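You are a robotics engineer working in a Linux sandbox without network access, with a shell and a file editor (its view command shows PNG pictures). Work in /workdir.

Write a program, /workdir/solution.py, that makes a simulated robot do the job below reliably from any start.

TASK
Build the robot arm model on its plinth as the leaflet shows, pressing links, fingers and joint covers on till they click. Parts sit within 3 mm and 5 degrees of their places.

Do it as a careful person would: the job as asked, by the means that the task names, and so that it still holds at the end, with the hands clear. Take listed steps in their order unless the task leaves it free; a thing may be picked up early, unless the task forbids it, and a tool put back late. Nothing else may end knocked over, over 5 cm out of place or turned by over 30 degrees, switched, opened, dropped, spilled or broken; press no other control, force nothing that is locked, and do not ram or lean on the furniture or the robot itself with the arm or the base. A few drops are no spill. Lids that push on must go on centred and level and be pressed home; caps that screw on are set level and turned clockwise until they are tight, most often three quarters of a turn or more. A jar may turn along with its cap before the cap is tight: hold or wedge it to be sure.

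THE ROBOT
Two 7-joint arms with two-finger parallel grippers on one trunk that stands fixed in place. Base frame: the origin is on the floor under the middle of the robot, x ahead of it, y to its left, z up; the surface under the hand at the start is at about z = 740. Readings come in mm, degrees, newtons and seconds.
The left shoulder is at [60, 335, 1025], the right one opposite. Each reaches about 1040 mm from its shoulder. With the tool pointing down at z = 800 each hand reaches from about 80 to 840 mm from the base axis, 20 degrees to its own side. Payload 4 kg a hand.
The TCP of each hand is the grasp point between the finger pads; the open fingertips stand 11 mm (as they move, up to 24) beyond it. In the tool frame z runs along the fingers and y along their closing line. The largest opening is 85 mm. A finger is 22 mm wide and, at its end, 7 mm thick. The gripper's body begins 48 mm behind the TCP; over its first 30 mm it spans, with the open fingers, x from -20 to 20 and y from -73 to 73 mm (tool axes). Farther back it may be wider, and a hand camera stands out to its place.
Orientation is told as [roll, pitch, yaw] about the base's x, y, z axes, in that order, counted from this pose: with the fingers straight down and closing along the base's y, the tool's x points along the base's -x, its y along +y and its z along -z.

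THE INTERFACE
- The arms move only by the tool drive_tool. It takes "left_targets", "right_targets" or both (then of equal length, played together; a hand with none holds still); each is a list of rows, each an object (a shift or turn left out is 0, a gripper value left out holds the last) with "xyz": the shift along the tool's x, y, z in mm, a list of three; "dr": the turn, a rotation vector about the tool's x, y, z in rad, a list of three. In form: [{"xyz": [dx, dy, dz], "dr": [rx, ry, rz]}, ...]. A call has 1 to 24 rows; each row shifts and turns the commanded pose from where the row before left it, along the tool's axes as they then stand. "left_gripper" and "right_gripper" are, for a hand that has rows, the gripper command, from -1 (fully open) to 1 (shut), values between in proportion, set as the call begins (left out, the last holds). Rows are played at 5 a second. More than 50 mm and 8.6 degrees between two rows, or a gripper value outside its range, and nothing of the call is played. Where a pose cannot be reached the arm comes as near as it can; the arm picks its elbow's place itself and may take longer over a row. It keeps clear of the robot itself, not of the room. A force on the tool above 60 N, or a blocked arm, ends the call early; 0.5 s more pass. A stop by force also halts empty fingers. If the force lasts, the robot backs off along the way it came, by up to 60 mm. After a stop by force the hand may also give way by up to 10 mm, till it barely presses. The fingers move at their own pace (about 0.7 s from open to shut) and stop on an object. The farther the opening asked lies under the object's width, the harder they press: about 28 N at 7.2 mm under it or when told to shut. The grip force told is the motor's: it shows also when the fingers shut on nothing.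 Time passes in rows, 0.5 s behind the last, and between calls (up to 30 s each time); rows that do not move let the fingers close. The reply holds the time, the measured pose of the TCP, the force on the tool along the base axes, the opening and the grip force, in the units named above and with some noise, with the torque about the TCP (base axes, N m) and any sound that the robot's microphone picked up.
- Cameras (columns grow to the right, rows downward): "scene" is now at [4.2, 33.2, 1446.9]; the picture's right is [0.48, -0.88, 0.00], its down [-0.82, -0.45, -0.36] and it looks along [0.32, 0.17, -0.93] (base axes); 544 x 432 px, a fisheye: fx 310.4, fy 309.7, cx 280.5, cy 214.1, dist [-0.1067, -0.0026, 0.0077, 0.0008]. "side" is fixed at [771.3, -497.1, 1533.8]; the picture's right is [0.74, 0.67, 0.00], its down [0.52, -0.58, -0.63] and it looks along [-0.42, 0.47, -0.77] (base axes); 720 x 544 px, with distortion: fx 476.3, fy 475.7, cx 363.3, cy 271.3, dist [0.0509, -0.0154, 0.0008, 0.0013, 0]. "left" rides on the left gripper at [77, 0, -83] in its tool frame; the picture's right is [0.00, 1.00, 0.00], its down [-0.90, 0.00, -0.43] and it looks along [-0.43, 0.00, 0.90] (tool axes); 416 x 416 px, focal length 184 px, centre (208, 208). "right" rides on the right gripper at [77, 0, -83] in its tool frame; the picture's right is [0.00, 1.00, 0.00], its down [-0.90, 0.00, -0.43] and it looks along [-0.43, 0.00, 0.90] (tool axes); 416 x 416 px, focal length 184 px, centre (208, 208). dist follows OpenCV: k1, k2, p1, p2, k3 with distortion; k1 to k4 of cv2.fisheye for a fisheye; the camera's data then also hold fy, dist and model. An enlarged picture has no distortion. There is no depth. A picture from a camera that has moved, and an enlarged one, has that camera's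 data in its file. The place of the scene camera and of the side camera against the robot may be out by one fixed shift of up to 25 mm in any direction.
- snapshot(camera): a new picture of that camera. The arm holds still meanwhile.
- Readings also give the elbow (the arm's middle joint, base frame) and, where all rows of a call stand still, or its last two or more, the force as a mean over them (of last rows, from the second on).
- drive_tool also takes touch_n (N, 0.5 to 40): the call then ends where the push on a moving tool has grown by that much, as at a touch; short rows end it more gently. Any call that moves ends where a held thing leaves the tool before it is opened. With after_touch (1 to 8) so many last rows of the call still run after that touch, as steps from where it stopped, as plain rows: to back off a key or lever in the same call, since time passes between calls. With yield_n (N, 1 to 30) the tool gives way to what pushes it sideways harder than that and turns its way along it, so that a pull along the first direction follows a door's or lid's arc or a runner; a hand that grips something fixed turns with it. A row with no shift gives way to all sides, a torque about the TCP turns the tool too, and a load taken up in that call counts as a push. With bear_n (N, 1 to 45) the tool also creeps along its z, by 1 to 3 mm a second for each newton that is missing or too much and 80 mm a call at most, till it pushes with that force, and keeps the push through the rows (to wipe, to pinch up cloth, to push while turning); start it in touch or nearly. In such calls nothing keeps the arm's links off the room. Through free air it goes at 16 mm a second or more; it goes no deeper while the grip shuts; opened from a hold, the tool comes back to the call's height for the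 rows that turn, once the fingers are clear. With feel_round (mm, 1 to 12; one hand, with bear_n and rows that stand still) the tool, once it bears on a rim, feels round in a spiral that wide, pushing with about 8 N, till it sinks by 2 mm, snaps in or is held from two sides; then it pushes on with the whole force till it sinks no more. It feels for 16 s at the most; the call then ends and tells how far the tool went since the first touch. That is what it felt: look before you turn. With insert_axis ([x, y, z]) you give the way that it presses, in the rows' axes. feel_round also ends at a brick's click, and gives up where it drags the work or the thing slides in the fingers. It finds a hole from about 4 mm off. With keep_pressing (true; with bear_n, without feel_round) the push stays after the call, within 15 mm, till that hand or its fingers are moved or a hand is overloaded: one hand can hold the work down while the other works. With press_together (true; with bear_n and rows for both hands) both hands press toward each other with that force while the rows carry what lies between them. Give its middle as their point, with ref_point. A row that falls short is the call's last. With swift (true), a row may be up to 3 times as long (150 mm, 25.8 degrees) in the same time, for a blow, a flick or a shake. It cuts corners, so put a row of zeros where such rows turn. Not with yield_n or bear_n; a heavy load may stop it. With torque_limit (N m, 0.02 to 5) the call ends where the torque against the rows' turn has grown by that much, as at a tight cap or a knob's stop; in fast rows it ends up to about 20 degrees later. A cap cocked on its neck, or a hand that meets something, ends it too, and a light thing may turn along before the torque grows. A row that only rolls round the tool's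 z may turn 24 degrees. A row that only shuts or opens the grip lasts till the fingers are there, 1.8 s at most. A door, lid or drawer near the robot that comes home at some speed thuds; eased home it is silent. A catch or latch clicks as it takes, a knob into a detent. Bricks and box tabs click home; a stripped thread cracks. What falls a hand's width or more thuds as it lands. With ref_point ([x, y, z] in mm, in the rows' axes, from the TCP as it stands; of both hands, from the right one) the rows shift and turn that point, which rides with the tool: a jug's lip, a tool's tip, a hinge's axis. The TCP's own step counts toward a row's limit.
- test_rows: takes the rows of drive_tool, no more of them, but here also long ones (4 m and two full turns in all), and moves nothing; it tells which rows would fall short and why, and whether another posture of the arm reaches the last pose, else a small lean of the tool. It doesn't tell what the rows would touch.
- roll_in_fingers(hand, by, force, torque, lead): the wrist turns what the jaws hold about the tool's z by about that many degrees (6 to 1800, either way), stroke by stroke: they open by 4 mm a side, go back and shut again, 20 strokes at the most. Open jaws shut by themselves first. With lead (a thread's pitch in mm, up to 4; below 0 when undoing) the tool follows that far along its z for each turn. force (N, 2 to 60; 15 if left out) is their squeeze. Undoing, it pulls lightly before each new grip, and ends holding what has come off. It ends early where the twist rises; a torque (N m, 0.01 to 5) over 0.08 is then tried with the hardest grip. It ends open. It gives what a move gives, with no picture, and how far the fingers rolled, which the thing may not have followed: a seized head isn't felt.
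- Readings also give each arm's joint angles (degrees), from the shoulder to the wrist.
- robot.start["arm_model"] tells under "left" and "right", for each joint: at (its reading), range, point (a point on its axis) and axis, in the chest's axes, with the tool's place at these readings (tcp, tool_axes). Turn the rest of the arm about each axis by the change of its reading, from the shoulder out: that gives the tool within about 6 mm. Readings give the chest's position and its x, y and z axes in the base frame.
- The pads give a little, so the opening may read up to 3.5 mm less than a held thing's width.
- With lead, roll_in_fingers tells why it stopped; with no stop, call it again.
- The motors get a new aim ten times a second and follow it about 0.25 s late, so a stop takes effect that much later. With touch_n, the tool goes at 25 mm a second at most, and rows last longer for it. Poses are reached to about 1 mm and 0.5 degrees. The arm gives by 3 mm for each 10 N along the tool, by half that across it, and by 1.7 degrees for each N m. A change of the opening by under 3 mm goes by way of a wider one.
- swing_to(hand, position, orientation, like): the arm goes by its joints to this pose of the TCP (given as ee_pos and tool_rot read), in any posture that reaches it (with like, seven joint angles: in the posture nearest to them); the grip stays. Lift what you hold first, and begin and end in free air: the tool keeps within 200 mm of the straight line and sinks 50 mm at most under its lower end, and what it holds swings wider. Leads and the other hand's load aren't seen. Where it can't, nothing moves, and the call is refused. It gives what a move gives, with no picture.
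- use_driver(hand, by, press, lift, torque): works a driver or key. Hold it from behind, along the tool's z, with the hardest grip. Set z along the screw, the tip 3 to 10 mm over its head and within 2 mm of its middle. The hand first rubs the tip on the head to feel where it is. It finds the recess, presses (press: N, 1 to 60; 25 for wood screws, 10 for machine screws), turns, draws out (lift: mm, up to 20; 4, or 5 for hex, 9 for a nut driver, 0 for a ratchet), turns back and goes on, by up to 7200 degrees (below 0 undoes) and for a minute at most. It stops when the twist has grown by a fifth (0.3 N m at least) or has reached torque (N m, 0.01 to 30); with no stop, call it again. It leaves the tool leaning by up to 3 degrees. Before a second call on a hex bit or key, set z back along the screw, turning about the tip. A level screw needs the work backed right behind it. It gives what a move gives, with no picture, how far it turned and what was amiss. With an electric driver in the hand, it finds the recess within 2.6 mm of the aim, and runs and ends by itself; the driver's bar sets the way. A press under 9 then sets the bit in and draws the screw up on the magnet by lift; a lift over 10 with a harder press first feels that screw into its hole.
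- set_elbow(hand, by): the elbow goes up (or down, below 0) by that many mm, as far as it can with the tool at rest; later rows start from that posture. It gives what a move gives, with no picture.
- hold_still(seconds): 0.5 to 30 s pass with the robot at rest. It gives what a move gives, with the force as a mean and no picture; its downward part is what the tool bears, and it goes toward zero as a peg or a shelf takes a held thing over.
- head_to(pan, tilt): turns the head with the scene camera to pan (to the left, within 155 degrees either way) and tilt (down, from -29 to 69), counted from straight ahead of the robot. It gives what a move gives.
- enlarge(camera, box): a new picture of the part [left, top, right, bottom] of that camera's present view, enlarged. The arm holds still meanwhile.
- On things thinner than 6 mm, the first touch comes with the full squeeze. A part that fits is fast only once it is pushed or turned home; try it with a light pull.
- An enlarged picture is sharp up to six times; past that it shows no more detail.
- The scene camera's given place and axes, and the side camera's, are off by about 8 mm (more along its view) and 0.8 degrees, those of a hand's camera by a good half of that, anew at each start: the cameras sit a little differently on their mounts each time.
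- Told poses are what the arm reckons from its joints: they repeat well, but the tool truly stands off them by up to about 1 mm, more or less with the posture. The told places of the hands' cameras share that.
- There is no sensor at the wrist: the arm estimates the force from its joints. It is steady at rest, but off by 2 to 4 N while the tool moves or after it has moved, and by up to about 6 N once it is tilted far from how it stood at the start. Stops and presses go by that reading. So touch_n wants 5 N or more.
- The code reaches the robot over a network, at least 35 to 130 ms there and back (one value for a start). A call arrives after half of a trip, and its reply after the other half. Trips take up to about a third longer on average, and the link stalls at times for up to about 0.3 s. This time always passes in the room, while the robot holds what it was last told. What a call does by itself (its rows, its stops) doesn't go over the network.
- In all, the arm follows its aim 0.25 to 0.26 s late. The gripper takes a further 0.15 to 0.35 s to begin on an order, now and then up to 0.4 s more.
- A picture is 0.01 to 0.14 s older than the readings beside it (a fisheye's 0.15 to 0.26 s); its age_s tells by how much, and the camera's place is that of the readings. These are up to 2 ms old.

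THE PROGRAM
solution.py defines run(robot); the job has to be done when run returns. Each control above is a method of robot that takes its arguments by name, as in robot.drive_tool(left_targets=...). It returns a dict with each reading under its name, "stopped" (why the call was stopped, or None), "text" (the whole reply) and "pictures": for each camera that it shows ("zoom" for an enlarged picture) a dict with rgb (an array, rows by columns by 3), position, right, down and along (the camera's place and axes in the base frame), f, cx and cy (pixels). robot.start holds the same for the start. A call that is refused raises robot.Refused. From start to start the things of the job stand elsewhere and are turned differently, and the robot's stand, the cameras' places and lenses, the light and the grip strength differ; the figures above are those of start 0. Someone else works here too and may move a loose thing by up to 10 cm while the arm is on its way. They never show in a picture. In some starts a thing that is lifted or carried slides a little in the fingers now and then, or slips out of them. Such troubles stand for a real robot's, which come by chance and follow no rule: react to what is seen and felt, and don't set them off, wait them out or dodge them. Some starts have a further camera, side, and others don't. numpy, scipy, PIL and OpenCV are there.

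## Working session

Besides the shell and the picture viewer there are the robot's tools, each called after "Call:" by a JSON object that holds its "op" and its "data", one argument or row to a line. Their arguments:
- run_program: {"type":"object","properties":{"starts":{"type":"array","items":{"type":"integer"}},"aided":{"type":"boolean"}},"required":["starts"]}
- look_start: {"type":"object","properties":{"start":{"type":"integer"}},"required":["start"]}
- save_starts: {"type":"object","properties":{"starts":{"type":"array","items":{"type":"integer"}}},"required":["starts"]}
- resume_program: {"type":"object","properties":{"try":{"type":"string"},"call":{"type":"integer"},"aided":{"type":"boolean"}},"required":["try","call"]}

Start 0 reads:
time: 0.0
left_ee_pos: [515.3, 172.7, 1005.3]
left_tool_rot: [0.0, 0.0, 0.0]
left_force: [0.0, 0.0, 0.0]
left_ft_torque: [0.0, 0.0, 0.0]
left_grip_width: 85.1
left_gripper_force: 0.2
left_joint angles: [-5.2, 30.8, -40.0, 80.2, 19.8, 76.1, 144.4]
left_elbow: [270.1, 356.0, 1388.0]
right_ee_pos: [409.2, -209.9, 1083.7]
right_tool_rot: [0.1, 0.0, 0.0]
right_force: [0.0, 0.0, 0.0]
right_ft_torque: [0.0, 0.0, 0.0]
right_grip_width: 85.1
right_gripper_force: 0.0
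right_joint angles: [-33.6, 20.9, -73.2, 89.4, 20.0, 84.6, 139.6]
right_elbow: [175.1, -418.0, 1420.0]
chest position: [0.1, 0.1, 1024.7]
chest axes: [[1.0, 0.0004, 0.0], [-0.0004, 1.0, 0.0], [0.0, 0.0, 1.0]]
head pan, tilt: [28.8, 68.8]
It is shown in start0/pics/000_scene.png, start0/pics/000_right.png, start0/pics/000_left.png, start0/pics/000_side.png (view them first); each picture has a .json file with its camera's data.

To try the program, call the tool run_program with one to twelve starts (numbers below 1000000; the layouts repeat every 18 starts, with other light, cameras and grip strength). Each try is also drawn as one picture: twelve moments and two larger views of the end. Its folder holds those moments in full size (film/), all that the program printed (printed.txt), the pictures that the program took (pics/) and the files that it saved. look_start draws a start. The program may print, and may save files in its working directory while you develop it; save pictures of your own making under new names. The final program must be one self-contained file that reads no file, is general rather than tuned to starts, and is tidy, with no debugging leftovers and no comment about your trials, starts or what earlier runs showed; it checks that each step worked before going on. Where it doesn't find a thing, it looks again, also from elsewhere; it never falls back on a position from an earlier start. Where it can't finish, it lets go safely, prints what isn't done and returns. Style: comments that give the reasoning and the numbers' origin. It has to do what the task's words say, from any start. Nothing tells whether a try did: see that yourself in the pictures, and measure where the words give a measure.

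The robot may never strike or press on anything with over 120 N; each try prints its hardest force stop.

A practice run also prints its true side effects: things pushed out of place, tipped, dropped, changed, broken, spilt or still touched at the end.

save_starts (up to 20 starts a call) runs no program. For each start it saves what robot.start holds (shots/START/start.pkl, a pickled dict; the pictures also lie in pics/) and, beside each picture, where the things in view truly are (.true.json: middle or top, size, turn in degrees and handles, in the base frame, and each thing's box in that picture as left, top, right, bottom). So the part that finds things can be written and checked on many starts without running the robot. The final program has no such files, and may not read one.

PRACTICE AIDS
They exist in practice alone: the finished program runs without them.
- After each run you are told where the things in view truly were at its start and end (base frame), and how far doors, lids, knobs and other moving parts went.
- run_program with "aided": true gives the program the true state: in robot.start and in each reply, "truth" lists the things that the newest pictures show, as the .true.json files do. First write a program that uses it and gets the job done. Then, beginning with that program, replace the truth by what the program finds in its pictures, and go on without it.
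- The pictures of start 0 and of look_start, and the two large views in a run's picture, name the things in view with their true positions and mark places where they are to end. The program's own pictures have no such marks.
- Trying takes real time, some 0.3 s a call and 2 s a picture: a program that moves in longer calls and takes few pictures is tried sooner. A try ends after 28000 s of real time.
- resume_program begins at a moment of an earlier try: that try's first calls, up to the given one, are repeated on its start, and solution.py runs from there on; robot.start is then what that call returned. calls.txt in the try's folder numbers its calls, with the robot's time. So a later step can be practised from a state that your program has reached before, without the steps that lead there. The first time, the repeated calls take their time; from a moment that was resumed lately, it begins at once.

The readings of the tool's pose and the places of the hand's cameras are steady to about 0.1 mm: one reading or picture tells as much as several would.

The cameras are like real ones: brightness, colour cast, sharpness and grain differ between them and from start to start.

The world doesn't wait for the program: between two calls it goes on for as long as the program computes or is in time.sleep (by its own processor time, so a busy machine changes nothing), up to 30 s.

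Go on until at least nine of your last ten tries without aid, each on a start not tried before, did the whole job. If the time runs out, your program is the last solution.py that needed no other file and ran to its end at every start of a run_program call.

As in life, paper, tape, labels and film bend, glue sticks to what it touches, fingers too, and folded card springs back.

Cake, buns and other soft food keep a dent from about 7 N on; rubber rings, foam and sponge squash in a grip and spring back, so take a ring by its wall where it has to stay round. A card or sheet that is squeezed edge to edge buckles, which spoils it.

```bash
cd /workdir; ls -laR . | head -50; cat start0/pics/*.json; nproc; free -g; python3 -c "import cv2, scipy, numpy; print(cv2.__version__, scipy.__version__, numpy.__version__)"
```

```text
.:
total 16
drwxr-xr-x  4 agent agent 4096 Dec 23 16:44 .
drwxr-xr-x 22 root  root  4096 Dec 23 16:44 ..
drwxr-xr-x  2 agent agent 4096 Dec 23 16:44 pics
drwxr-xr-x  3 agent agent 4096 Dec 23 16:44 start0

./pics:
total 8
drwxr-xr-x 2 agent agent 4096 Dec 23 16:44 .
drwxr-xr-x 4 agent agent 4096 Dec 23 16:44 ..

./start0:
total 12
drwxr-xr-x 3 agent agent 4096 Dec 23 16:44 .
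drwxr-xr-x 4 agent agent 4096 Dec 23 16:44 ..
drwxr-xr-x 2 agent agent 4096 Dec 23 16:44 pics

./start0/pics:
total 1348
drwxr-xr-x 2 agent agent   4096 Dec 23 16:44 .
drwxr-xr-x 3 agent agent   4096 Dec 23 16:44 ..
-rw-r--r-- 1 agent agent    194 Jan  1  1970 000_left.json
-rw-r--r-- 1 agent agent 214582 Jan  1  1970 000_left.png
-rw-r--r-- 1 agent agent    193 Jan  1  1970 000_right.json
-rw-r--r-- 1 agent agent 264864 Jan  1  1970 000_right.png
-rw-r--r-- 1 agent agent    268 Jan  1  1970 000_scene.json
-rw-r--r-- 1 agent agent 324910 Jan  1  1970 000_scene.png
-rw-r--r-- 1 agent agent    273 Jan  1  1970 000_side.json
-rw-r--r-- 1 agent agent 540776 Jan  1  1970 000_side.png
{"position": [438.1, 172.9, 1087.7], "right": [-0.0003, 1.0, 0.0008], "down": [0.9025, -0.0001, 0.4306], "along": [0.4306, 0.0008, -0.9025], "f": 184.2, "cx": 208.0, "cy": 208.0, "age_s": 0.044}{"position": [331.8, -209.9, 1165.9], "right": [0.0006, 1.0, 0.0019], "down": [0.9025, -0.0014, 0.4309], "along": [0.4309, 0.0014, -0.9025], "f": 184.2, "cx": 208.0, "cy": 208.0, "age_s": 0.03}{"position": [4.2, 33.2, 1446.9], "right": [0.4826, -0.8758, 0.0], "down": [-0.8163, -0.4498, -0.3624], "along": [0.3174, 0.1749, -0.932], "f": 310.4, "cx": 280.5, "cy": 214.1, "fy": 309.7, "dist": [-0.1067, -0.0026, 0.0077, 0.0008], "model": "fisheye", "age_s": 0.17}{"position": [771.3, -497.1, 1533.8], "right": [0.7445, 0.6676, 0.0], "down": [0.5162, -0.5756, -0.6342], "along": [-0.4234, 0.4722, -0.7732], "f": 476.3, "cx": 363.3, "cy": 271.3, "fy": 475.7, "dist": [0.0509, -0.0154, 0.0008, 0.0013, 0], "model": "radial", "age_s": 0.02}2
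               total        used        free      shared  buff/cache   available
Mem:               3           0           3           0           0           3
Swap:              0           0           0
4.12.0 1.16.1 2.3.5
```

View /workdir/start0/pics/000_scene.png

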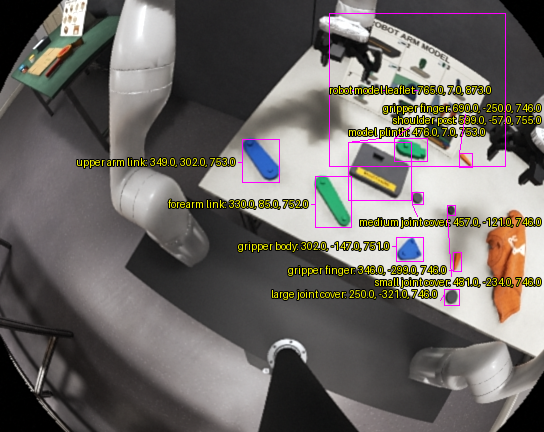

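View /workdir/start0/pics/000_right.png

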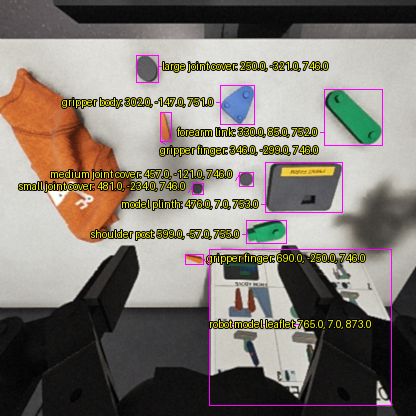

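View /workdir/start0/pics/000_left.png

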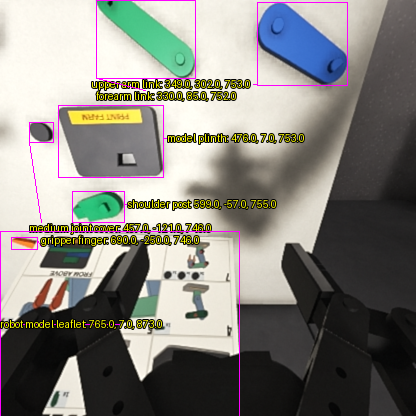

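View /workdir/start0/pics/000_side.png

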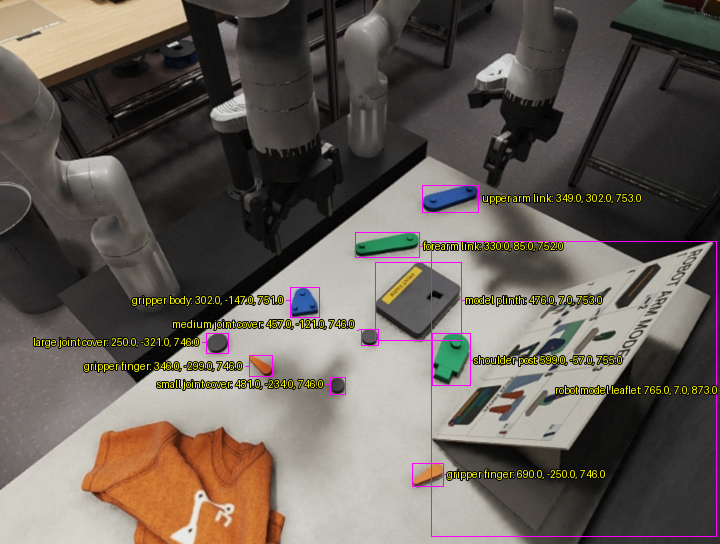

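Call:
{"op": "save_starts", "data": {
  "starts": [0,1,2,3,4,5,6,7,8,9,10,11,12,13,14,15,16,17]
}}

```text
shots/0: start.pkl, pics/000_scene.true.json, pics/000_right.true.json, pics/000_left.true.json, pics/000_side.true.json
shots/1: start.pkl, pics/000_scene.true.json, pics/000_right.true.json, pics/000_left.true.json, pics/000_side.true.json
shots/2: start.pkl, pics/000_scene.true.json, pics/000_right.true.json, pics/000_left.true.json, pics/000_side.true.json
shots/3: start.pkl, pics/000_scene.true.json, pics/000_right.true.json, pics/000_left.true.json, pics/000_side.true.json
shots/4: start.pkl, pics/000_scene.true.json, pics/000_right.true.json, pics/000_left.true.json, pics/000_side.true.json
shots/5: start.pkl, pics/000_scene.true.json, pics/000_right.true.json, pics/000_left.true.json, pics/000_side.true.json
shots/6: start.pkl, pics/000_scene.true.json, pics/000_right.true.json, pics/000_left.true.json, pics/000_side.true.json
shots/7: start.pkl, pics/000_scene.true.json, pics/000_right.true.json, pics/000_left.true.json, pics/000_side.true.json
shots/8: start.pkl, pics/000_scene.true.json, pics/000_right.true.json, pics/000_left.true.json, pics/000_side.true.json
shots/9: start.pkl, pics/000_scene.true.json, pics/000_right.true.json, pics/000_left.true.json, pics/000_side.true.json
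shots/10: start.pkl, pics/000_scene.true.json, pics/000_right.true.json, pics/000_left.true.json, pics/000_side.true.json
shots/11: start.pkl, pics/000_scene.true.json, pics/000_right.true.json, pics/000_left.true.json, pics/000_side.true.json
shots/12: start.pkl, pics/000_scene.true.json, pics/000_right.true.json, pics/000_left.true.json, pics/000_side.true.json
shots/13: start.pkl, pics/000_scene.true.json, pics/000_right.true.json, pics/000_left.true.json, pics/000_side.true.json
shots/14: start.pkl, pics/000_scene.true.json, pics/000_right.true.json, pics/000_left.true.json, pics/000_side.true.json
shots/15: start.pkl, pics/000_scene.true.json, pics/000_right.true.json, pics/000_left.true.json, pics/000_side.true.json
shots/16: start.pkl, pics/000_scene.true.json, pics/000_right.true.json, pics/000_left.true.json, pics/000_side.true.json
shots/17: start.pkl, pics/000_scene.true.json, pics/000_right.true.json, pics/000_left.true.json, pics/000_side.true.json
```

```bash
cd /workdir; ls -R shots/0; cat shots/0/pics/000_side.true.json; echo; python3 -c "
import pickle
s=pickle.load(open('shots/0/start.pkl','rb'))
for k,v in s.items():
    if k=='pictures':
        for c,p in v.items(): print(c,{a:(b if a!='rgb' else b.shape) for a,b in p.items()})
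    else: print(k,repr(v))
"
```

```text
shots/0:
pics
start.pkl

shots/0/pics:
000_left.json
000_left.png
000_left.true.json
000_right.json
000_right.png
000_right.true.json
000_scene.json
000_scene.png
000_scene.true.json
000_side.json
000_side.png
000_side.true.json
{"time_s": 0.0, "things": [{"name": "model plinth", "centre": [476.0, 7.0, 753.0], "size": [150.0, 112.0, 26.0], "yaw": -89.0, "tilt": 0, "foot_top_z": [740.0, 766.0], "box": [375, 262, 461, 340]}, {"name": "shoulder post", "centre": [599.0, -57.0, 755.0], "size": [52.0, 98.0, 31.0], "yaw": 15.0, "tilt": 0, "foot_top_z": [740.0, 771.0], "box": [432, 333, 470, 385]}, {"name": "upper arm link", "centre": [349.0, 302.0, 753.0], "size": [79.0, 136.0, 26.0], "yaw": -47.0, "tilt": 0, "foot_top_z": [740.0, 766.0], "box": [422, 185, 478, 212]}, {"name": "forearm link", "centre": [330.0, 85.0, 752.0], "size": [144.0, 58.0, 23.0], "yaw": -136.0, "tilt": 0, "foot_top_z": [740.0, 763.0], "box": [355, 232, 419, 257]}, {"name": "gripper body", "centre": [302.0, -147.0, 751.0], "size": [54.0, 61.0, 22.0], "yaw": 51.0, "tilt": 0, "foot_top_z": [740.0, 762.0], "box": [290, 287, 319, 317]}, {"name": "gripper finger", "centre": [690.0, -250.0, 746.0], "size": [18.0, 53.0, 12.0], "yaw": -21.0, "tilt": 0, "foot_top_z": [740.0, 752.0], "box": [412, 463, 443, 486]}, {"name": "gripper finger", "centre": [346.0, -299.0, 746.0], "size": [18.0, 53.0, 12.0], "yaw": -86.0, "tilt": 0, "foot_top_z": [740.0, 752.0], "box": [249, 355, 272, 376]}, {"name": "large joint cover", "centre": [250.0, -321.0, 746.0], "size": [38.0, 38.0, 11.0], "yaw": 21.0, "tilt": 0, "foot_top_z": [740.0, 751.0], "box": [206, 333, 228, 353]}, {"name": "medium joint cover", "centre": [457.0, -121.0, 746.0], "size": [32.0, 32.0, 11.0], "yaw": 99.0, "tilt": 0, "foot_top_z":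 [740.0, 751.0], "box": [361, 329, 378, 345]}, {"name": "small joint cover", "centre": [481.0, -234.0, 746.0], "size": [26.0, 26.0, 11.0], "yaw": -62.0, "tilt": 0, "foot_top_z": [740.0, 751.0], "box": [330, 377, 345, 394]}, {"name": "robot model leaflet", "centre": [765.0, 7.0, 873.0], "size": [420.0, 193.0, 265.0], "yaw": -92.0, "tilt": 0, "foot_top_z": [740.0, 1005.0], "box": [431, 241, 716, 536]}]}
stopped None
text 'time: 0.0\nleft_ee_pos: [515.3, 172.7, 1005.3]\nleft_tool_rot: [0.0, 0.0, 0.0]\nleft_force: [0.0, 0.0, 0.0]\nleft_ft_torque: [0.0, 0.0, 0.0]\nleft_grip_width: 85.1\nleft_gripper_force: 0.2\nleft_joint angles: [-5.2, 30.8, -40.0, 80.2, 19.8, 76.1, 144.4]\nleft_elbow: [270.1, 356.0, 1388.0]\nright_ee_pos: [409.2, -209.9, 1083.7]\nright_tool_rot: [0.1, 0.0, 0.0]\nright_force: [0.0, 0.0, 0.0]\nright_ft_torque: [0.0, 0.0, 0.0]\nright_grip_width: 85.1\nright_gripper_force: 0.0\nright_joint angles: [-33.6, 20.9, -73.2, 89.4, 20.0, 84.6, 139.6]\nright_elbow: [175.1, -418.0, 1420.0]\nchest position: [0.1, 0.1, 1024.7]\nchest axes: [[1.0, 0.0004, 0.0], [-0.0004, 1.0, 0.0], [0.0, 0.0, 1.0]]\nhead pan, tilt: [28.8, 68.8]'
time 0.0
left_ee_pos [515.3, 172.7, 1005.3]
left_tool_rot [0.0, 0.0, 0.0]
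left_force [0.0, 0.0, 0.0]
left_ft_torque [0.0, 0.0, 0.0]
left_grip_width 85.1
left_gripper_force 0.2
left_joint angles [-5.2, 30.8, -40.0, 80.2, 19.8, 76.1, 144.4]
left_elbow [270.1, 356.0, 1388.0]
right_ee_pos [409.2, -209.9, 1083.7]
right_tool_rot [0.1, 0.0, 0.0]
right_force [0.0, 0.0, 0.0]
right_ft_torque [0.0, 0.0, 0.0]
right_grip_width 85.1
right_gripper_force 0.0
right_joint angles [-33.6, 20.9, -73.2, 89.4, 20.0, 84.6, 139.6]
right_elbow [175.1, -418.0, 1420.0]
chest position [0.1, 0.1, 1024.7]
chest axes [[1.0, 0.0004, 0.0], [-0.0004, 1.0, 0.0], [0.0, 0.0, 1.0]]
head pan, tilt [28.8, 68.8]
scene {'position': array([   4.2,   33.2, 1446.9]), 'right': array([ 0.4826, -0.8758,  0.    ]), 'down': array([-0.8163, -0.4498, -0.3624]), 'along': array([ 0.3174,  0.1749, -0.932 ]), 'f': 310.4, 'cx': 280.5, 'cy': 214.1, 'fy': 309.7, 'dist': array([-0.1067, -0.0026,  0.0077,  0.0008]), 'model': 'fisheye', 'age_s': 0.17, 'rgb': (432, 544, 3)}
right {'position': array([ 331.8, -209.9, 1165.9]), 'right': array([6.0e-04, 1.0e+00, 1.9e-03]), 'down': array([ 0.9025, -0.0014,  0.4309]), 'along': array([ 0.4309,  0.0014, -0.9025]), 'f': 184.2, 'cx': 208.0, 'cy': 208.0, 'age_s': 0.03, 'rgb': (416, 416, 3)}
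left {'position': array([ 438.1,  172.9, 1087.7]), 'right': array([-3.e-04,  1.e+00,  8.e-04]), 'down': array([ 9.025e-01, -1.000e-04,  4.306e-01]), 'along': array([ 4.306e-01,  8.000e-04, -9.025e-01]), 'f': 184.2, 'cx': 208.0, 'cy': 208.0, 'age_s': 0.044, 'rgb': (416, 416, 3)}
side {'position': array([ 771.3, -497.1, 1533.8]), 'right': array([0.7445, 0.6676, 0.    ]), 'down': array([ 0.5162, -0.5756, -0.6342]), 'along': array([-0.4234,  0.4722, -0.7732]), 'f': 476.3, 'cx': 363.3, 'cy': 271.3, 'fy': 475.7, 'dist': array([ 0.0509, -0.0154,  0.0008,  0.0013,  0.    ]), 'model': 'radial', 'age_s': 0.02, 'rgb': (544, 720, 3)}
arm_model {'left': {'at': [-5.17, 30.8, -40.05, 80.23, 19.84, 76.07, 144.36], 'range': [[-175.0, 175.0], [-126.0, 126.0], [-175.0, 175.0], [2.0, 145.0], [-175.0, 175.0], [-117.0, 117.0], [-175.0, 175.0]], 'point': [[60.0, 330.0, -128.4], [59.5, 335.4, 0.0], [166.2, 351.4, 180.7], [270.4, 355.9, 363.5], [431.8, 232.9, 315.5], [515.3, 172.9, 290.0], [515.2, 172.8, 122.5]], 'axis': [[0.0, 0.0, -1.0], [-0.0901, 0.9959, 0.0], [0.51, 0.0462, 0.859], [0.4814, 0.8122, -0.3295], [0.7891, -0.5653, -0.2405], [0.5824, 0.8129, 0.0], [0.0001, -0.0001, -1.0]], 'slides': [False, False, False, False, False, False, False], 'tcp': [515.3, 172.7, -19.5], 'tool_axes': [[-1.0, -0.0003, -0.0001], [-0.0003, 1.0, -0.0001], [0.0001, -0.0001, -1.0]]}, 'right': {'at': [-33.61, 20.86, -73.16, 89.41, 19.99, 84.58, 139.58], 'range': [[-175.0, 175.0], [-126.0, 126.0], [-175.0, 175.0], [2.0, 145.0], [-175.0, 175.0], [-117.0, 117.0], [-175.0, 175.0]], 'point': [[60.0, -330.0, -128.4], [57.0, -334.5, 0.0], [115.9, -381.2, 196.6], [174.5, -418.0, 395.4], [328.9, -278.8, 378.1], [409.1, -210.4, 368.2], [409.1, -210.1, 200.7]], 'axis': [[0.0, 0.0, 1.0], [0.5535, 0.8328, 0.0], [-0.2965, 0.1971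, -0.9345], [-0.5845, 0.7364, 0.3408], [-0.7583, -0.6452, 0.0935], [-0.648, 0.7617, 0.0004], [-0.0005, -0.001, 1.0]], 'slides': [False, False, False, False, False, False, False], 'tcp': [409.1, -209.9, 58.7], 'tool_axes': [[-1.0, 0.0005, -0.0005], [0.0005, 1.0, 0.001], [0.0005, 0.001, -1.0]]}}
```

```bash
cd /workdir; python3 -c "
import json,glob,pickle,os
for s in range(18):
    st=pickle.load(open(f'shots/{s}/start.pkl','rb'))
    print('==',s,list(st['pictures']),st['left_ee_pos'],st['right_ee_pos'],st['left_tool_rot'],st['right_tool_rot'],st['head pan, tilt'],st['chest position'],st['pictures']['scene']['rgb'].shape,st['pictures']['left']['rgb'].shape,st['pictures']['left']['f'],st['pictures']['scene'].get('model'))
    th={}
    for f in glob.glob(f'shots/{s}/pics/*.true.json'):
        for t in json.load(open(f))['things']:
            th[(t['name'],tuple(t['centre']))]=t
    for k in sorted(th):
        t=th[k]; print('   ',t['name'],t['centre'],t['size'],t['yaw'],t['tilt'],t['foot_top_z'],{a:b for a,b in t.items() if a not in('name','centre','size','yaw','tilt','foot_top_z','box')} or '')
"
```

```text
== 0 ['scene', 'right', 'left', 'side'] [515.3, 172.7, 1005.3] [409.2, -209.9, 1083.7] [0.0, 0.0, 0.0] [0.1, 0.0, 0.0] [28.8, 68.8] [0.1, 0.1, 1024.7] (432, 544, 3) (416, 416, 3) 184.2 fisheye
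    forearm link [330.0, 85.0, 752.0] [144.0, 58.0, 23.0] -136.0 0 [740.0, 763.0] 
    gripper body [302.0, -147.0, 751.0] [54.0, 61.0, 22.0] 51.0 0 [740.0, 762.0] 
    gripper finger [346.0, -299.0, 746.0] [18.0, 53.0, 12.0] -86.0 0 [740.0, 752.0] 
    gripper finger [690.0, -250.0, 746.0] [18.0, 53.0, 12.0] -21.0 0 [740.0, 752.0] 
    large joint cover [250.0, -321.0, 746.0] [38.0, 38.0, 11.0] 21.0 0 [740.0, 751.0] 
    medium joint cover [457.0, -121.0, 746.0] [32.0, 32.0, 11.0] 99.0 0 [740.0, 751.0] 
    model plinth [476.0, 7.0, 753.0] [150.0, 112.0, 26.0] -89.0 0 [740.0, 766.0] 
    robot model leaflet [765.0, 7.0, 873.0] [420.0, 193.0, 265.0] -92.0 0 [740.0, 1005.0] 
    shoulder post [599.0, -57.0, 755.0] [52.0, 98.0, 31.0] 15.0 0 [740.0, 771.0] 
    small joint cover [481.0, -234.0, 746.0] [26.0, 26.0, 11.0] -62.0 0 [740.0, 751.0] 
    upper arm link [349.0, 302.0, 753.0] [79.0, 136.0, 26.0] -47.0 0 [740.0, 766.0] 
== 1 ['scene', 'right', 'left', 'side'] [473.0, 267.5, 1081.3] [440.2, -131.9, 1091.5] [0.0, 0.0, -0.1] [0.0, 0.0, 0.0] [0.8, 59.6] [-0.0, -0.2, 1024.9] (432, 544, 3) (416, 416, 3) 184.2 fisheye
    forearm link [603.0, 377.0, 752.0] [144.0, 58.0, 23.0] -77.0 0 [740.0, 763.0] 
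    gripper body [444.0, -94.0, 751.0] [54.0, 61.0, 22.0] -165.0 0 [740.0, 762.0] 
    gripper finger [375.0, -99.0, 746.0] [18.0, 53.0, 12.0] 156.0 0 [740.0, 752.0] 
    gripper finger [620.0, -180.0, 746.0] [18.0, 53.0, 12.0] -99.0 0 [740.0, 752.0] 
    large joint cover [303.0, -154.0, 746.0] [38.0, 38.0, 11.0] -119.0 0 [740.0, 751.0] 
    medium joint cover [409.0, 204.0, 746.0] [32.0, 32.0, 11.0] -33.0 0 [740.0, 751.0] 
    model plinth [545.0, 96.0, 753.0] [150.0, 112.0, 26.0] -144.0 0 [740.0, 766.0] Traceback (most recent call last):
  File "<string>", line 11, in <module>
    t=th[k]; print('   ',t['name'],t['centre'],t['size'],t['yaw'],t['tilt'],t['foot_top_z'],{a:b for a,b in t.items() if a not in('name','centre','size','yaw','tilt','foot_top_z','box')} or '')
                                               ~^^^^^^^^
KeyError: 'size'
```

```bash
cd /workdir; mkdir -p tmp; python3 -c "
import cv2,numpy as np
for g in range(2):
    ims=[cv2.resize(cv2.imread(f'shots/{s}/pics/000_scene.png'),(544,432)) for s in range(g*9,g*9+9)]
    cv2.imwrite(f'tmp/scene{g}.png',np.vstack([np.hstack(ims[i*3:i*3+3]) for i in range(3)]))
"
```

```text
(no output)
```

View /workdir/tmp/scene0.png

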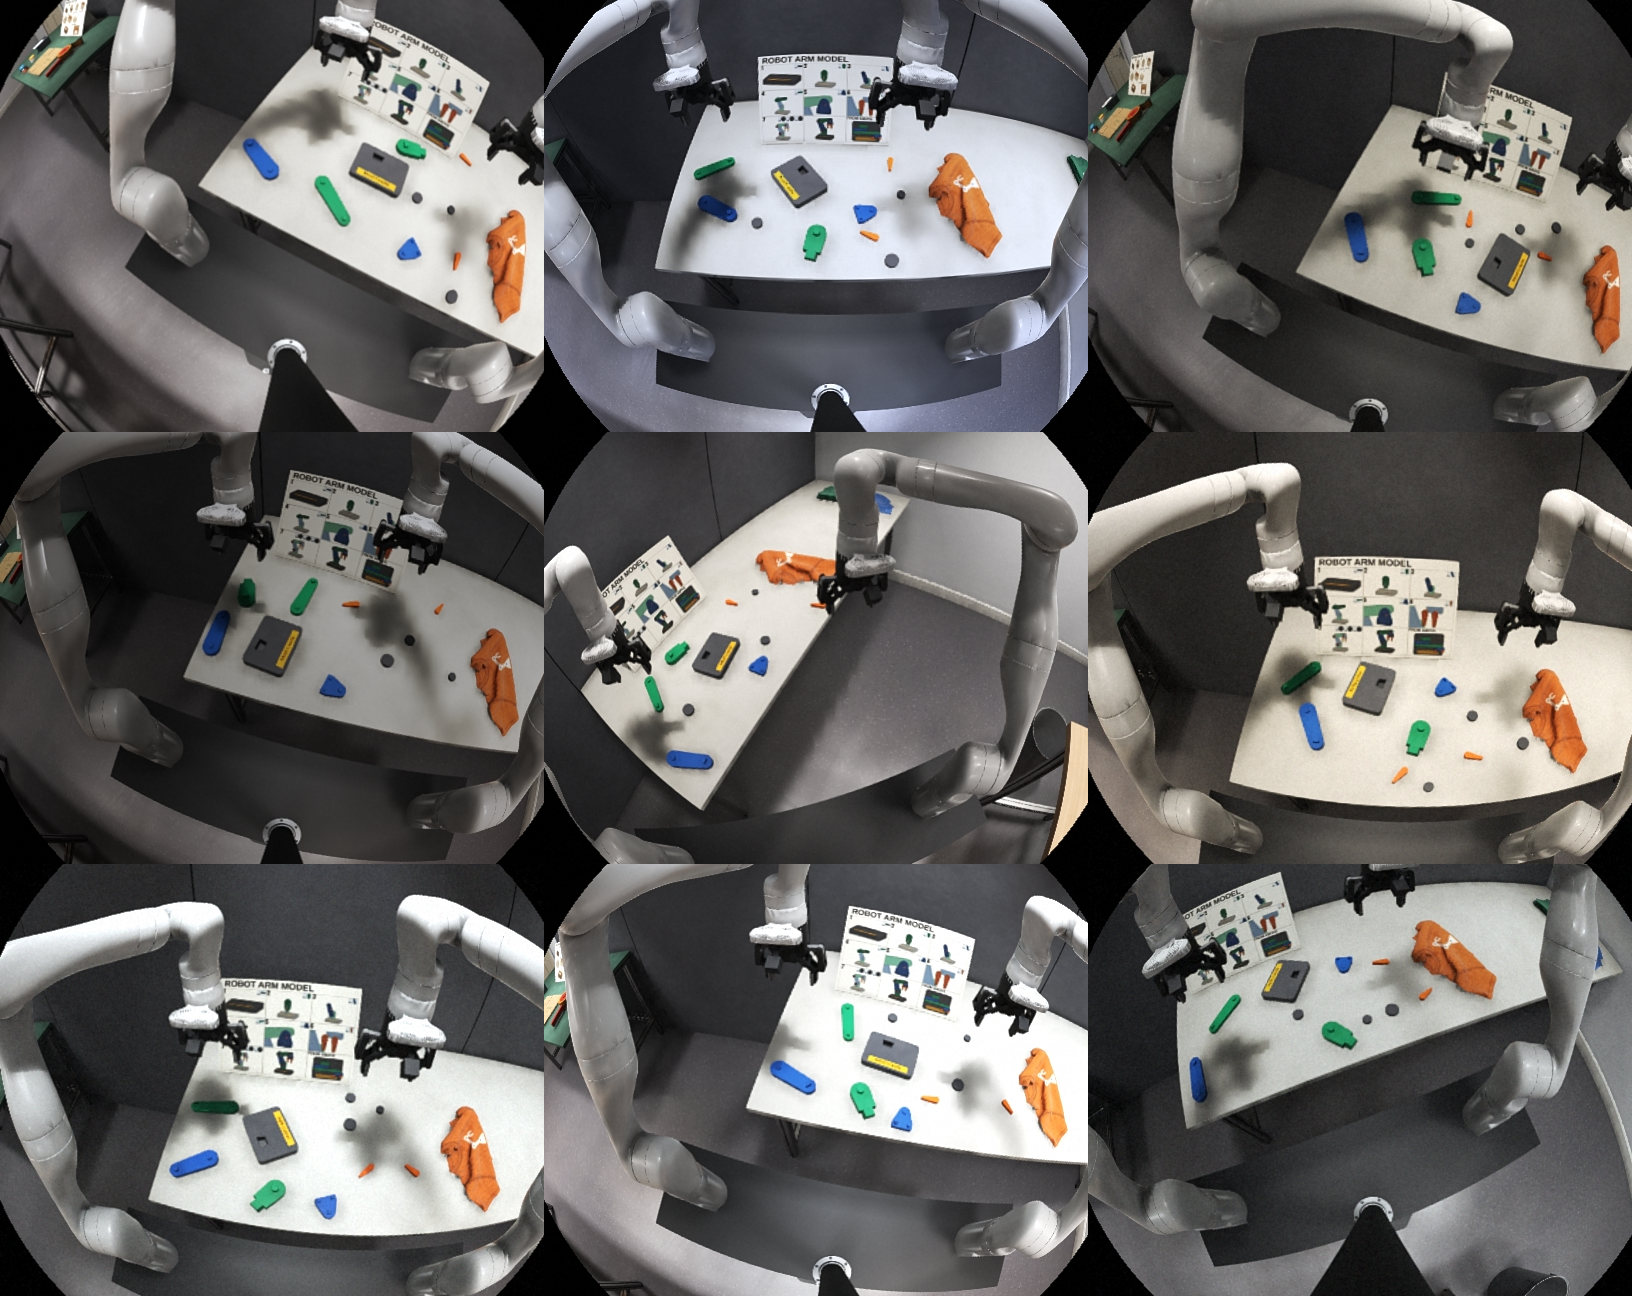

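View /workdir/tmp/scene1.png

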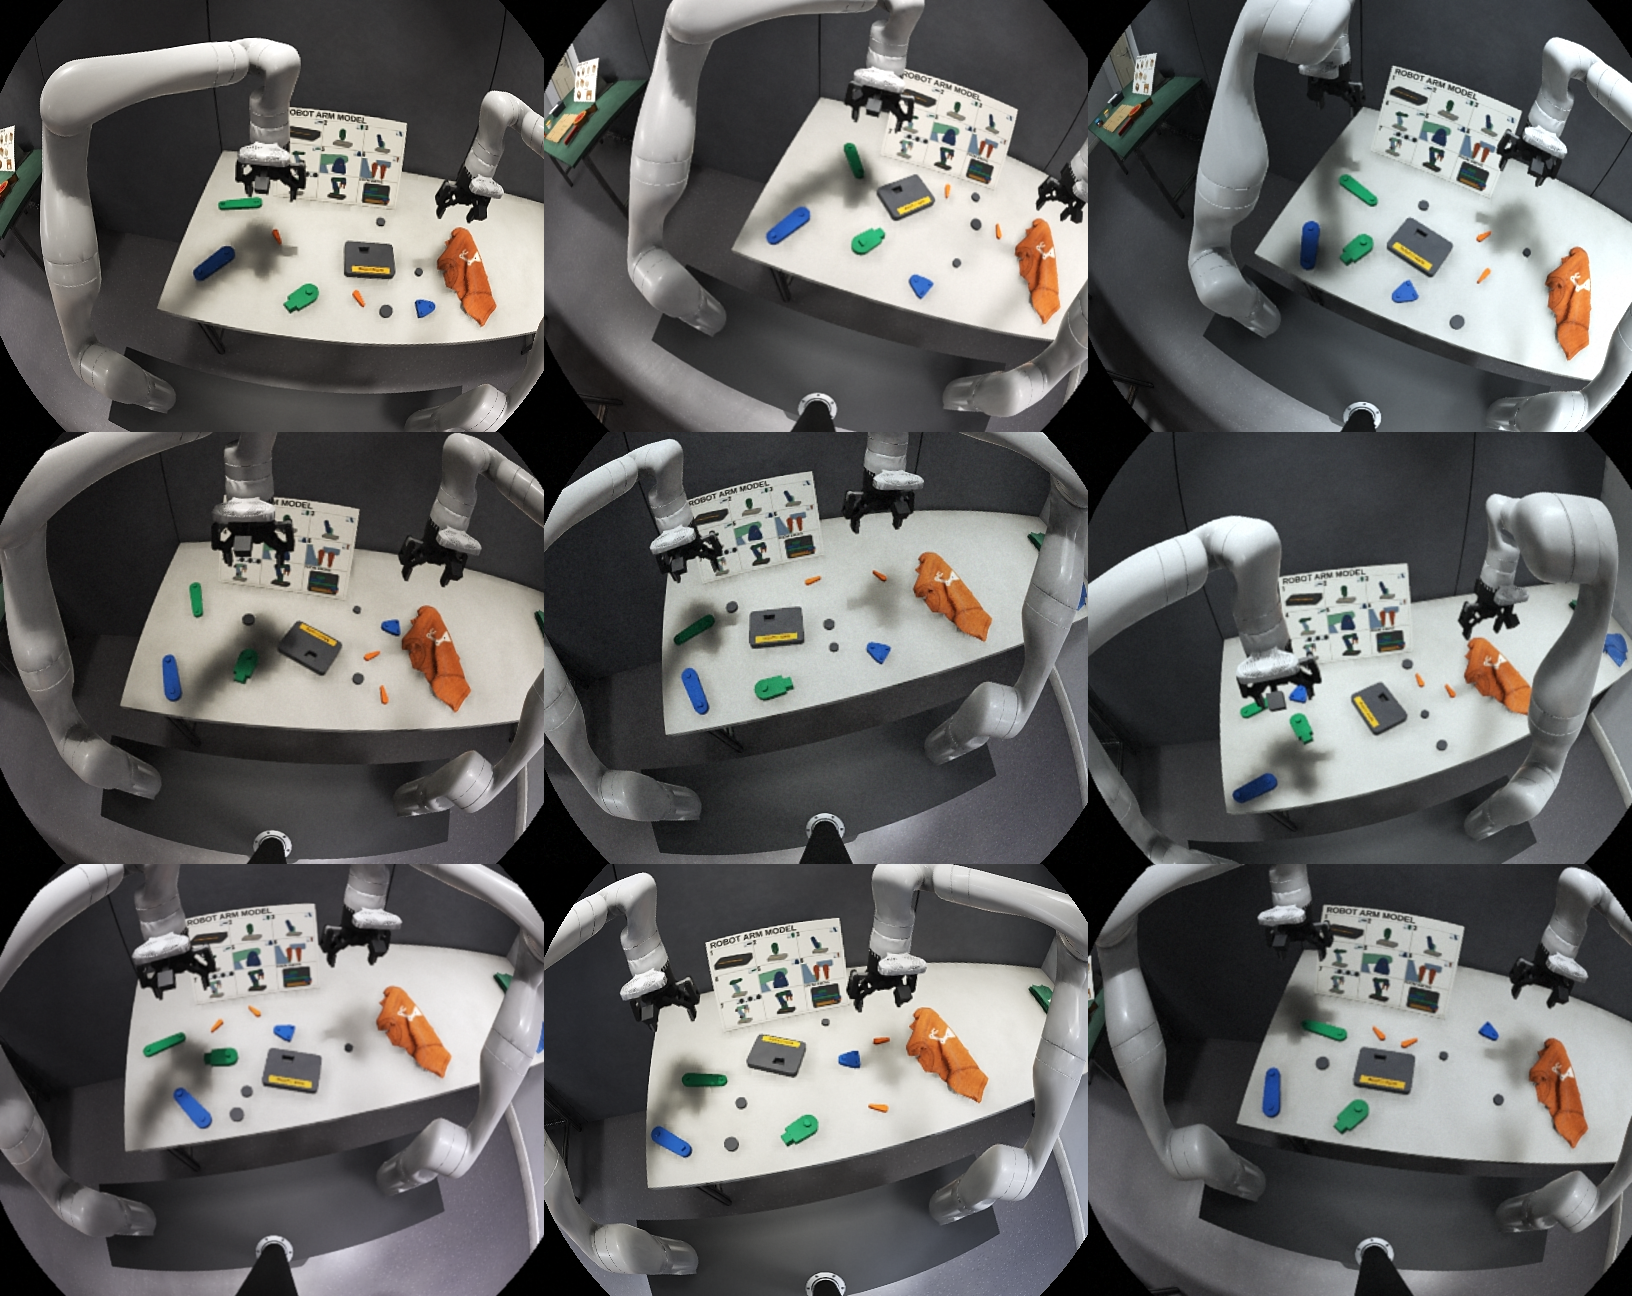

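```bash
cd /workdir; python3 -c "
import json,glob,pickle,os
for s in range(18):
    st=pickle.load(open(f'shots/{s}/start.pkl','rb'))
    print('==',s,list(st['pictures']),st['left_ee_pos'],st['right_ee_pos'],st['head pan, tilt'],st['chest position'])
    th={}
    for f in glob.glob(f'shots/{s}/pics/*.true.json'):
        for t in json.load(open(f))['things']:
            th[(t['name'],tuple(t.get('centre',[0])))]=t
    o=[]
    for k in sorted(th):
        t=th[k]
        if 'size' in t: o.append('%s %d,%d@%d'%(''.join(w[:3] for w in t['name'].split()[:2]),t['centre'][0],t['centre'][1],t['yaw'])+('' if t['tilt']==0 else ' TILT')+('' if t['foot_top_z'][0]==740 else ' z%d'%t['foot_top_z'][0]))
        else: o.append(str(t))
    print('   ','; '.join(o))
"
```

```text
== 0 ['scene', 'right', 'left', 'side'] [515.3, 172.7, 1005.3] [409.2, -209.9, 1083.7] [28.8, 68.8] [0.1, 0.1, 1024.7]
    forlin 330,85@-136; gribod 302,-147@51; grifin 346,-299@-86; grifin 690,-250@-21; larjoi 250,-321@21; medjoi 457,-121@99; modpli 476,7@-89; robmod 765,7@-92; shopos 599,-57@15; smajoi 481,-234@-62; upparm 349,302@-47
== 1 ['scene', 'right', 'left', 'side'] [473.0, 267.5, 1081.3] [440.2, -131.9, 1091.5] [0.8, 59.6] [-0.0, -0.2, 1024.9]
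    forlin 603,377@-77; gribod 444,-94@-165; grifin 375,-99@156; grifin 620,-180@-99; larjoi 303,-154@-119; medjoi 409,204@-33; modpli 545,96@-144; {'name': 'orange t-shirt', 'centre': [503.0, -416.0, 756.0], 'corners': [[298.0, -446.0, 745.0], [359.0, -511.0, 764.0], [671.0, -415.0, 764.0], [536.0, -293.0, 741.0]], 'top_z': 793.0, 'own_corners': [[363.0, -507.0, 742.0], [474.0, -379.0, 741.0], [523.0, -384.0, 745.0], [305.0, -437.0, 749.0]], 'lies_open': 0.33, 'neck': [492.0, -310.0, 743.0]}; shopos 352,45@-103; smajoi 507,-201@164; upparm 451,333@135
== 2 ['scene', 'right', 'left', 'side'] [457.2, 46.5, 990.1] [464.8, -281.4, 1074.4] [22.9, 59.2] [-0.0, 0.1, 1024.9]
    forlin 549,48@-82; gribod 284,-123@-179; grifin 493,-320@-3; grifin 524,-59@97; larjoi 611,-354@173; medjoi 552,-220@-100; modpli 422,-190@-13; robmod 769,-88@-85; shopos 366,27@-58; smajoi 450,-77@-59; upparm 354,208@105
== 3 ['scene', 'right', 'left', 'side'] [483.3, 248.2, 992.1] [534.7, -97.8, 1021.3] [16.4, 60.5] [-0.2, -0.2, 1024.8]
    forlin 589,115@-23; gribod 331,-24@166; grifin 601,-21@-161; grifin 687,-317@57; larjoi 448,-150@110; medjoi 532,-213@-158; modpli 404,156@-7; robmod 809,39@-96; shopos 554,282@106; smajoi 451,-364@112; upparm 402,315@-108
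== 4 ['scene', 'right', 'left', 'side'] [477.2, 259.0, 999.2] [478.0, -259.6, 1027.9] [-18.7, 51.5] [0.0, 0.0, 1024.7]
    forlin 594,325@-172; gribod 599,-42@-132; grifin 786,-281@154; grifin 907,11@-40; larjoi 508,203@-101; medjoi 689,-75@68; modpli 675,89@-35; shopos 731,231@33; smajoi 933,-83@-24; upparm 349,223@144
== 5 ['scene', 'right', 'left', 'side'] [501.1, 211.1, 1036.0] [476.1, -262.7, 1039.4] [3.6, 47.5] [-0.0, -0.2, 1024.8]
    forlin 563,268@129; gribod 550,-146@42; grifin 287,-28@-129; grifin 338,-218@-16; larjoi 369,-374@59; medjoi 462,-224@-162; modpli 539,63@164; {'name': 'orange t-shirt', 'centre': [453.0, -516.0, 756.0], 'corners': [[249.0, -546.0, 745.0], [309.0, -610.0, 764.0], [621.0, -514.0, 764.0], [486.0, -393.0, 741.0]], 'top_z': 793.0, 'own_corners': [[313.0, -607.0, 742.0], [425.0, -479.0, 741.0], [474.0, -484.0, 745.0], [256.0, -537.0, 749.0]], 'lies_open': 0.33, 'neck': [442.0, -410.0, 743.0]}; robmod 757,30@-89; shopos 392,-70@-107; smajoi 257,-99@-166; upparm 407,208@93
== 6 ['scene', 'right', 'left', 'side'] [491.3, 231.9, 1016.4] [444.5, -118.0, 1071.0] [8.5, 50.0] [-0.0, 0.1, 1024.8]
    forlin 532,295@86; gribod 274,-55@110; grifin 386,-149@-136; grifin 394,-285@143; larjoi 528,-100@9; medjoi 623,-100@-135; modpli 462,119@30; robmod 768,112@-90; shopos 288,94@-128; smajoi 590,-192@-45; upparm 340,304@13
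== 7 ['scene', 'right', 'left', 'side'] [499.3, 214.0, 1029.7] [487.9, -240.1, 1024.6] [12.9, 60.3] [-0.1, 0.0, 1024.8]
    forlin 644,104@-180; gribod 362,-93@-94; grifin 434,-163@-179; grifin 458,-428@-48; larjoi 497,-249@151; medjoi 695,-31@-122; modpli 545,-38@-99; shopos 391,17@-59; smajoi 683,-289@-157; upparm 416,212@138
== 8 ['scene', 'right', 'left', 'side'] [433.0, 155.1, 1060.0] [488.1, -239.0, 1058.7] [-22.3, 68.8] [-0.1, 0.0, 1024.8]
    forlin 615,214@119; gribod 623,-182@71; grifin 429,-361@23; grifin 591,-290@167; larjoi 412,-247@94; medjoi 501,-4@78; modpli 636,-1@146; {'name': 'orange t-shirt', 'centre': [553.0, -516.0, 756.0], 'corners': [[349.0, -546.0, 745.0], [409.0, -610.0, 764.0], [721.0, -514.0, 764.0], [586.0, -393.0, 741.0]], 'top_z': 793.0, 'own_corners': [[413.0, -607.0, 742.0], [525.0, -479.0, 741.0], [574.0, -484.0, 745.0], [356.0, -537.0, 749.0]], 'lies_open': 0.33, 'neck': [542.0, -410.0, 743.0]}; shopos 389,-86@-55; smajoi 408,-173@-70; upparm 431,335@-110
== 9 ['scene', 'right', 'left', 'side'] [529.5, 122.4, 1004.0] [536.9, -322.9, 1004.0] [9.1, 48.0] [-0.2, 0.0, 1024.9]
    forlin 720,263@94; gribod 415,-333@-170; grifin 432,-129@-58; grifin 607,121@-59; larjoi 400,-207@111; medjoi 717,-199@111; modpli 558,-155@-88; {'name': 'orange t-shirt', 'centre': [553.0, -516.0, 756.0], 'corners': [[349.0, -546.0, 745.0], [409.0, -610.0, 764.0], [721.0, -514.0, 764.0], [586.0, -393.0, 741.0]], 'top_z': 793.0, 'own_corners': [[413.0, -607.0, 742.0], [525.0, -479.0, 741.0], [574.0, -484.0, 745.0], [356.0, -537.0, 749.0]], 'lies_open': 0.33, 'neck': [542.0, -410.0, 743.0]}; robmod 875,-46@-89; shopos 415,25@-136; smajoi 536,-318@23; upparm 483,283@33
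== 10 ['scene', 'right', 'left', 'side'] [538.2, 77.0, 1029.3] [482.7, -400.4, 1008.4] [20.1, 57.7] [0.1, 0.1, 1025.1]
    forlin 661,142@-160; gribod 325,-137@-26; grifin 568,-367@101; grifin 653,-171@-89; larjoi 565,-282@-74; medjoi 670,-274@48; modpli 575,-44@-46; {'name': 'orange t-shirt', 'centre': [503.0, -566.0, 756.0], 'corners': [[298.0, -596.0, 745.0], [359.0, -661.0, 764.0], [671.0, -565.0, 764.0], [536.0, -443.0, 741.0]], 'top_z': 793.0, 'own_corners': [[363.0, -657.0, 742.0], [474.0, -529.0, 741.0], [523.0, -534.0, 745.0], [305.0, -587.0, 749.0]], 'lies_open': 0.33, 'neck': [492.0, -460.0, 743.0]}; robmod 821,-138@-88; shopos 401,25@52; smajoi 417,-232@-84; upparm 374,239@42
== 11 ['scene', 'right', 'left', 'side'] [545.2, 354.0, 1011.8] [532.7, -107.6, 1020.8] [25.3, 57.0] [0.0, -0.1, 1024.7]
    forlin 516,289@-120; gribod 278,46@50; grifin 407,-137@-113; grifin 528,-105@50; larjoi 260,-109@-177; medjoi 550,94@95; modpli 415,56@-102; robmod 773,113@-92; shopos 340,204@-112; smajoi 532,-253@-66; upparm 297,326@94
== 12 ['scene', 'right', 'left', 'side'] [454.8, 69.3, 1085.3] [466.2, -279.6, 1073.2] [3.5, 57.6] [0.1, 0.1, 1024.8]
    forlin 642,303@-172; gribod 580,-310@-3; grifin 353,-264@99; grifin 474,-240@26; larjoi 572,121@-13; medjoi 398,-194@176; modpli 483,-61@61; {'name': 'orange t-shirt', 'centre': [503.0, -466.0, 756.0], 'corners': [[299.0, -496.0, 745.0], [359.0, -560.0, 764.0], [671.0, -464.0, 764.0], [536.0, -343.0, 741.0]], 'top_z': 793.0, 'own_corners': [[363.0, -557.0, 742.0], [474.0, -429.0, 741.0], [524.0, -434.0, 745.0], [306.0, -487.0, 749.0]], 'lies_open': 0.33, 'neck': [492.0, -360.0, 743.0], 'box': [0, 145, 44, 241]}; robmod 794,26@-97; shopos 414,108@-104; smajoi 638,-207@-110; upparm 360,310@-90
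== 13 ['scene', 'right', 'left', 'side'] [523.5, 145.4, 1005.9] [481.6, -252.0, 1070.8] [-15.3, 60.5] [-0.2, 0.1, 1024.8]
    forlin 561,242@99; gribod 357,-252@-48; grifin 612,-355@123; grifin 642,-146@12; larjoi 609,114@96; medjoi 471,-151@125; modpli 494,-7@-98; {'name': 'orange t-shirt', 'centre': [503.0, -566.0, 756.0], 'corners': [[299.0, -596.0, 745.0], [359.0, -660.0, 764.0], [671.0, -564.0, 764.0], [536.0, -443.0, 741.0]], 'top_z': 793.0, 'own_corners': [[363.0, -657.0, 742.0], [475.0, -529.0, 741.0], [524.0, -534.0, 745.0], [306.0, -587.0, 749.0]], 'lies_open': 0.33, 'neck': [492.0, -460.0, 743.0]}; robmod 839,2@-89; shopos 323,33@4; smajoi 398,-144@16; upparm 362,249@86
== 14 ['scene', 'right', 'left', 'side'] [374.4, 37.1, 1049.8] [454.9, -431.3, 1029.2] [-15.5, 45.1] [-0.1, 0.1, 1024.8]
    forlin 594,161@-84; gribod 615,31@-117; grifin 495,-419@97; grifin 565,-342@91; larjoi 639,-329@151; medjoi 326,-318@-57; modpli 496,-186@-166; {'name': 'orange t-shirt', 'centre': [503.0, -616.0, 756.0], 'corners': [[299.0, -646.0, 745.0], [359.0, -710.0, 764.0], [671.0, -614.0, 764.0], [536.0, -493.0, 741.0]], 'top_z': 793.0, 'own_corners': [[363.0, -707.0, 742.0], [475.0, -579.0, 741.0], [524.0, -584.0, 745.0], [306.0, -637.0, 749.0]], 'lies_open': 0.33, 'neck': [492.0, -510.0, 743.0]}; shopos 486,44@-76; smajoi 439,-310@-124; upparm 321,209@0
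== 15 ['scene', 'right', 'left', 'side'] [452.6, 81.9, 1078.8] [471.9, -270.1, 1076.4] [-11.0, 62.3] [0.2, 0.0, 1024.8]
    forlin 574,224@-88; gribod 544,-142@-29; grifin 607,52@-135; grifin 641,-70@124; larjoi 312,26@171; medjoi 372,-9@91; modpli 407,-139@-111; {'name': 'orange t-shirt', 'centre': [503.0, -566.0, 756.0], 'corners': [[299.0, -596.0, 745.0], [359.0, -660.0, 764.0], [671.0, -564.0, 764.0], [536.0, -443.0, 741.0]], 'top_z': 793.0, 'own_corners': [[363.0, -657.0, 742.0], [475.0, -529.0, 741.0], [524.0, -534.0, 745.0], [306.0, -587.0, 749.0]], 'lies_open': 0.33, 'neck': [492.0, -460.0, 743.0]}; shopos 489,48@172; smajoi 455,-319@-115; upparm 351,143@-76
== 16 ['scene', 'right', 'left', 'side'] [508.6, 191.7, 1039.5] [485.3, -245.1, 998.0] [-12.9, 57.0] [-0.1, -0.0, 1024.8]
    forlin 551,209@-116; gribod 527,-209@-11; grifin 364,-242@154; grifin 575,-326@-1; larjoi 345,143@162; medjoi 456,104@-40; modpli 585,-13@62; {'name': 'orange t-shirt', 'centre': [503.0, -516.0, 756.0], 'corners': [[299.0, -546.0, 745.0], [359.0, -610.0, 764.0], [671.0, -514.0, 764.0], [536.0, -393.0, 741.0]], 'top_z': 793.0, 'own_corners': [[363.0, -607.0, 742.0], [475.0, -479.0, 741.0], [524.0, -484.0, 745.0], [306.0, -537.0, 749.0]], 'lies_open': 0.33, 'neck': [492.0, -410.0, 743.0]}; robmod 830,-63@-87; shopos 346,-34@-157; smajoi 682,-180@54; upparm 376,320@126
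== 17 ['scene', 'right', 'left', 'side'] [521.6, 250.3, 1036.0] [476.8, -261.4, 1049.8] [8.3, 61.9] [0.0, -0.1, 1025.0]
    forlin 526,233@66; gribod 601,-264@143; grifin 518,-15@34; grifin 536,75@134; larjoi 415,211@-11; medjoi 377,-278@169; modpli 414,42@-92; {'name': 'orange t-shirt', 'centre': [453.0, -516.0, 756.0], 'corners': [[249.0, -546.0, 745.0], [309.0, -610.0, 764.0], [621.0, -514.0, 764.0], [486.0, -393.0, 741.0]], 'top_z': 793.0, 'own_corners': [[313.0, -607.0, 742.0], [425.0, -479.0, 741.0], [474.0, -484.0, 745.0], [256.0, -537.0, 749.0]], 'lies_open': 0.33, 'neck': [442.0, -410.0, 743.0]}; robmod 742,81@-96; shopos 276,105@-126; smajoi 490,-115@47; upparm 308,326@-97
```

```bash
cd /workdir; cat > solution.py <<'EOF'
import numpy as np, cv2, pickle
from scipy.spatial.transform import Rotation as Rot
R0=np.diag([-1.,1,-1])
def rot_of(rpy): return Rot.from_euler('xyz',rpy,degrees=True).as_matrix()@R0
def rpy_of(R): return Rot.from_matrix(R@R0).as_euler('xyz',degrees=True)
class B:
    def __init__(s,robot): s.r=robot; s.last=robot.start
    def pose(s,h): return np.array(s.last[h+'_ee_pos']),rot_of(s.last[h+'_tool_rot'])
    def rows(s,h,p,R,step=45,ang=8):
        p0,Ra=s.pose(h)
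        rv=Rot.from_matrix(Ra.T@R).as_rotvec()
        n=int(max(1,np.ceil(np.linalg.norm(p-p0)/step),np.ceil(np.degrees(np.linalg.norm(rv))/ang)))
        out=[];Rc=Ra
        for i in range(n):
            out.append({'xyz':list(Rc.T@(p-p0)/n),'dr':list(rv/n)}); Rc=Rc@Rot.from_rotvec(rv/n).as_matrix()
        return out
    def go(s,h,p,R,**k):
        rows=s.rows(h,np.array(p,float),R)
        for i in range(0,len(rows),24):
            s.last=s.r.drive_tool(**{h+'_targets':rows[i:i+24]},**k)
        print(s.last['text']); print(list(s.last['pictures']))
def run(robot):
    b=B(robot)
    b.go('right',[400,-350,1080],rot_of([0,0,0]))
    b.go('left',[560,10,1000],rot_of([0,-35,0]))
    r=robot.snapshot(camera='left'); print(r['text'])
    for box in ([0,0,416,416],[40,60,200,220],[130,60,290,220],[220,60,380,220],[40,150,200,310],[130,150,290,310],[220,150,380,310]):
        r=robot.enlarge(camera='left',box=box); print(r['text'],{k:(v if k!='rgb' else v.shape) for k,v in r['pictures']['zoom'].items()})
    b.go('left',[400,350,1080],rot_of([0,0,0]))
    r=robot.head_to(pan=0,tilt=40); print(r['text'])
    r=robot.snapshot(camera='scene')
    r=robot.enlarge(camera='scene',box=[190,150,370,290]); print(r['text'],{k:(v if k!='rgb' else v.shape) for k,v in r['pictures']['zoom'].items()})
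EOF
```

```text
(no output)
```

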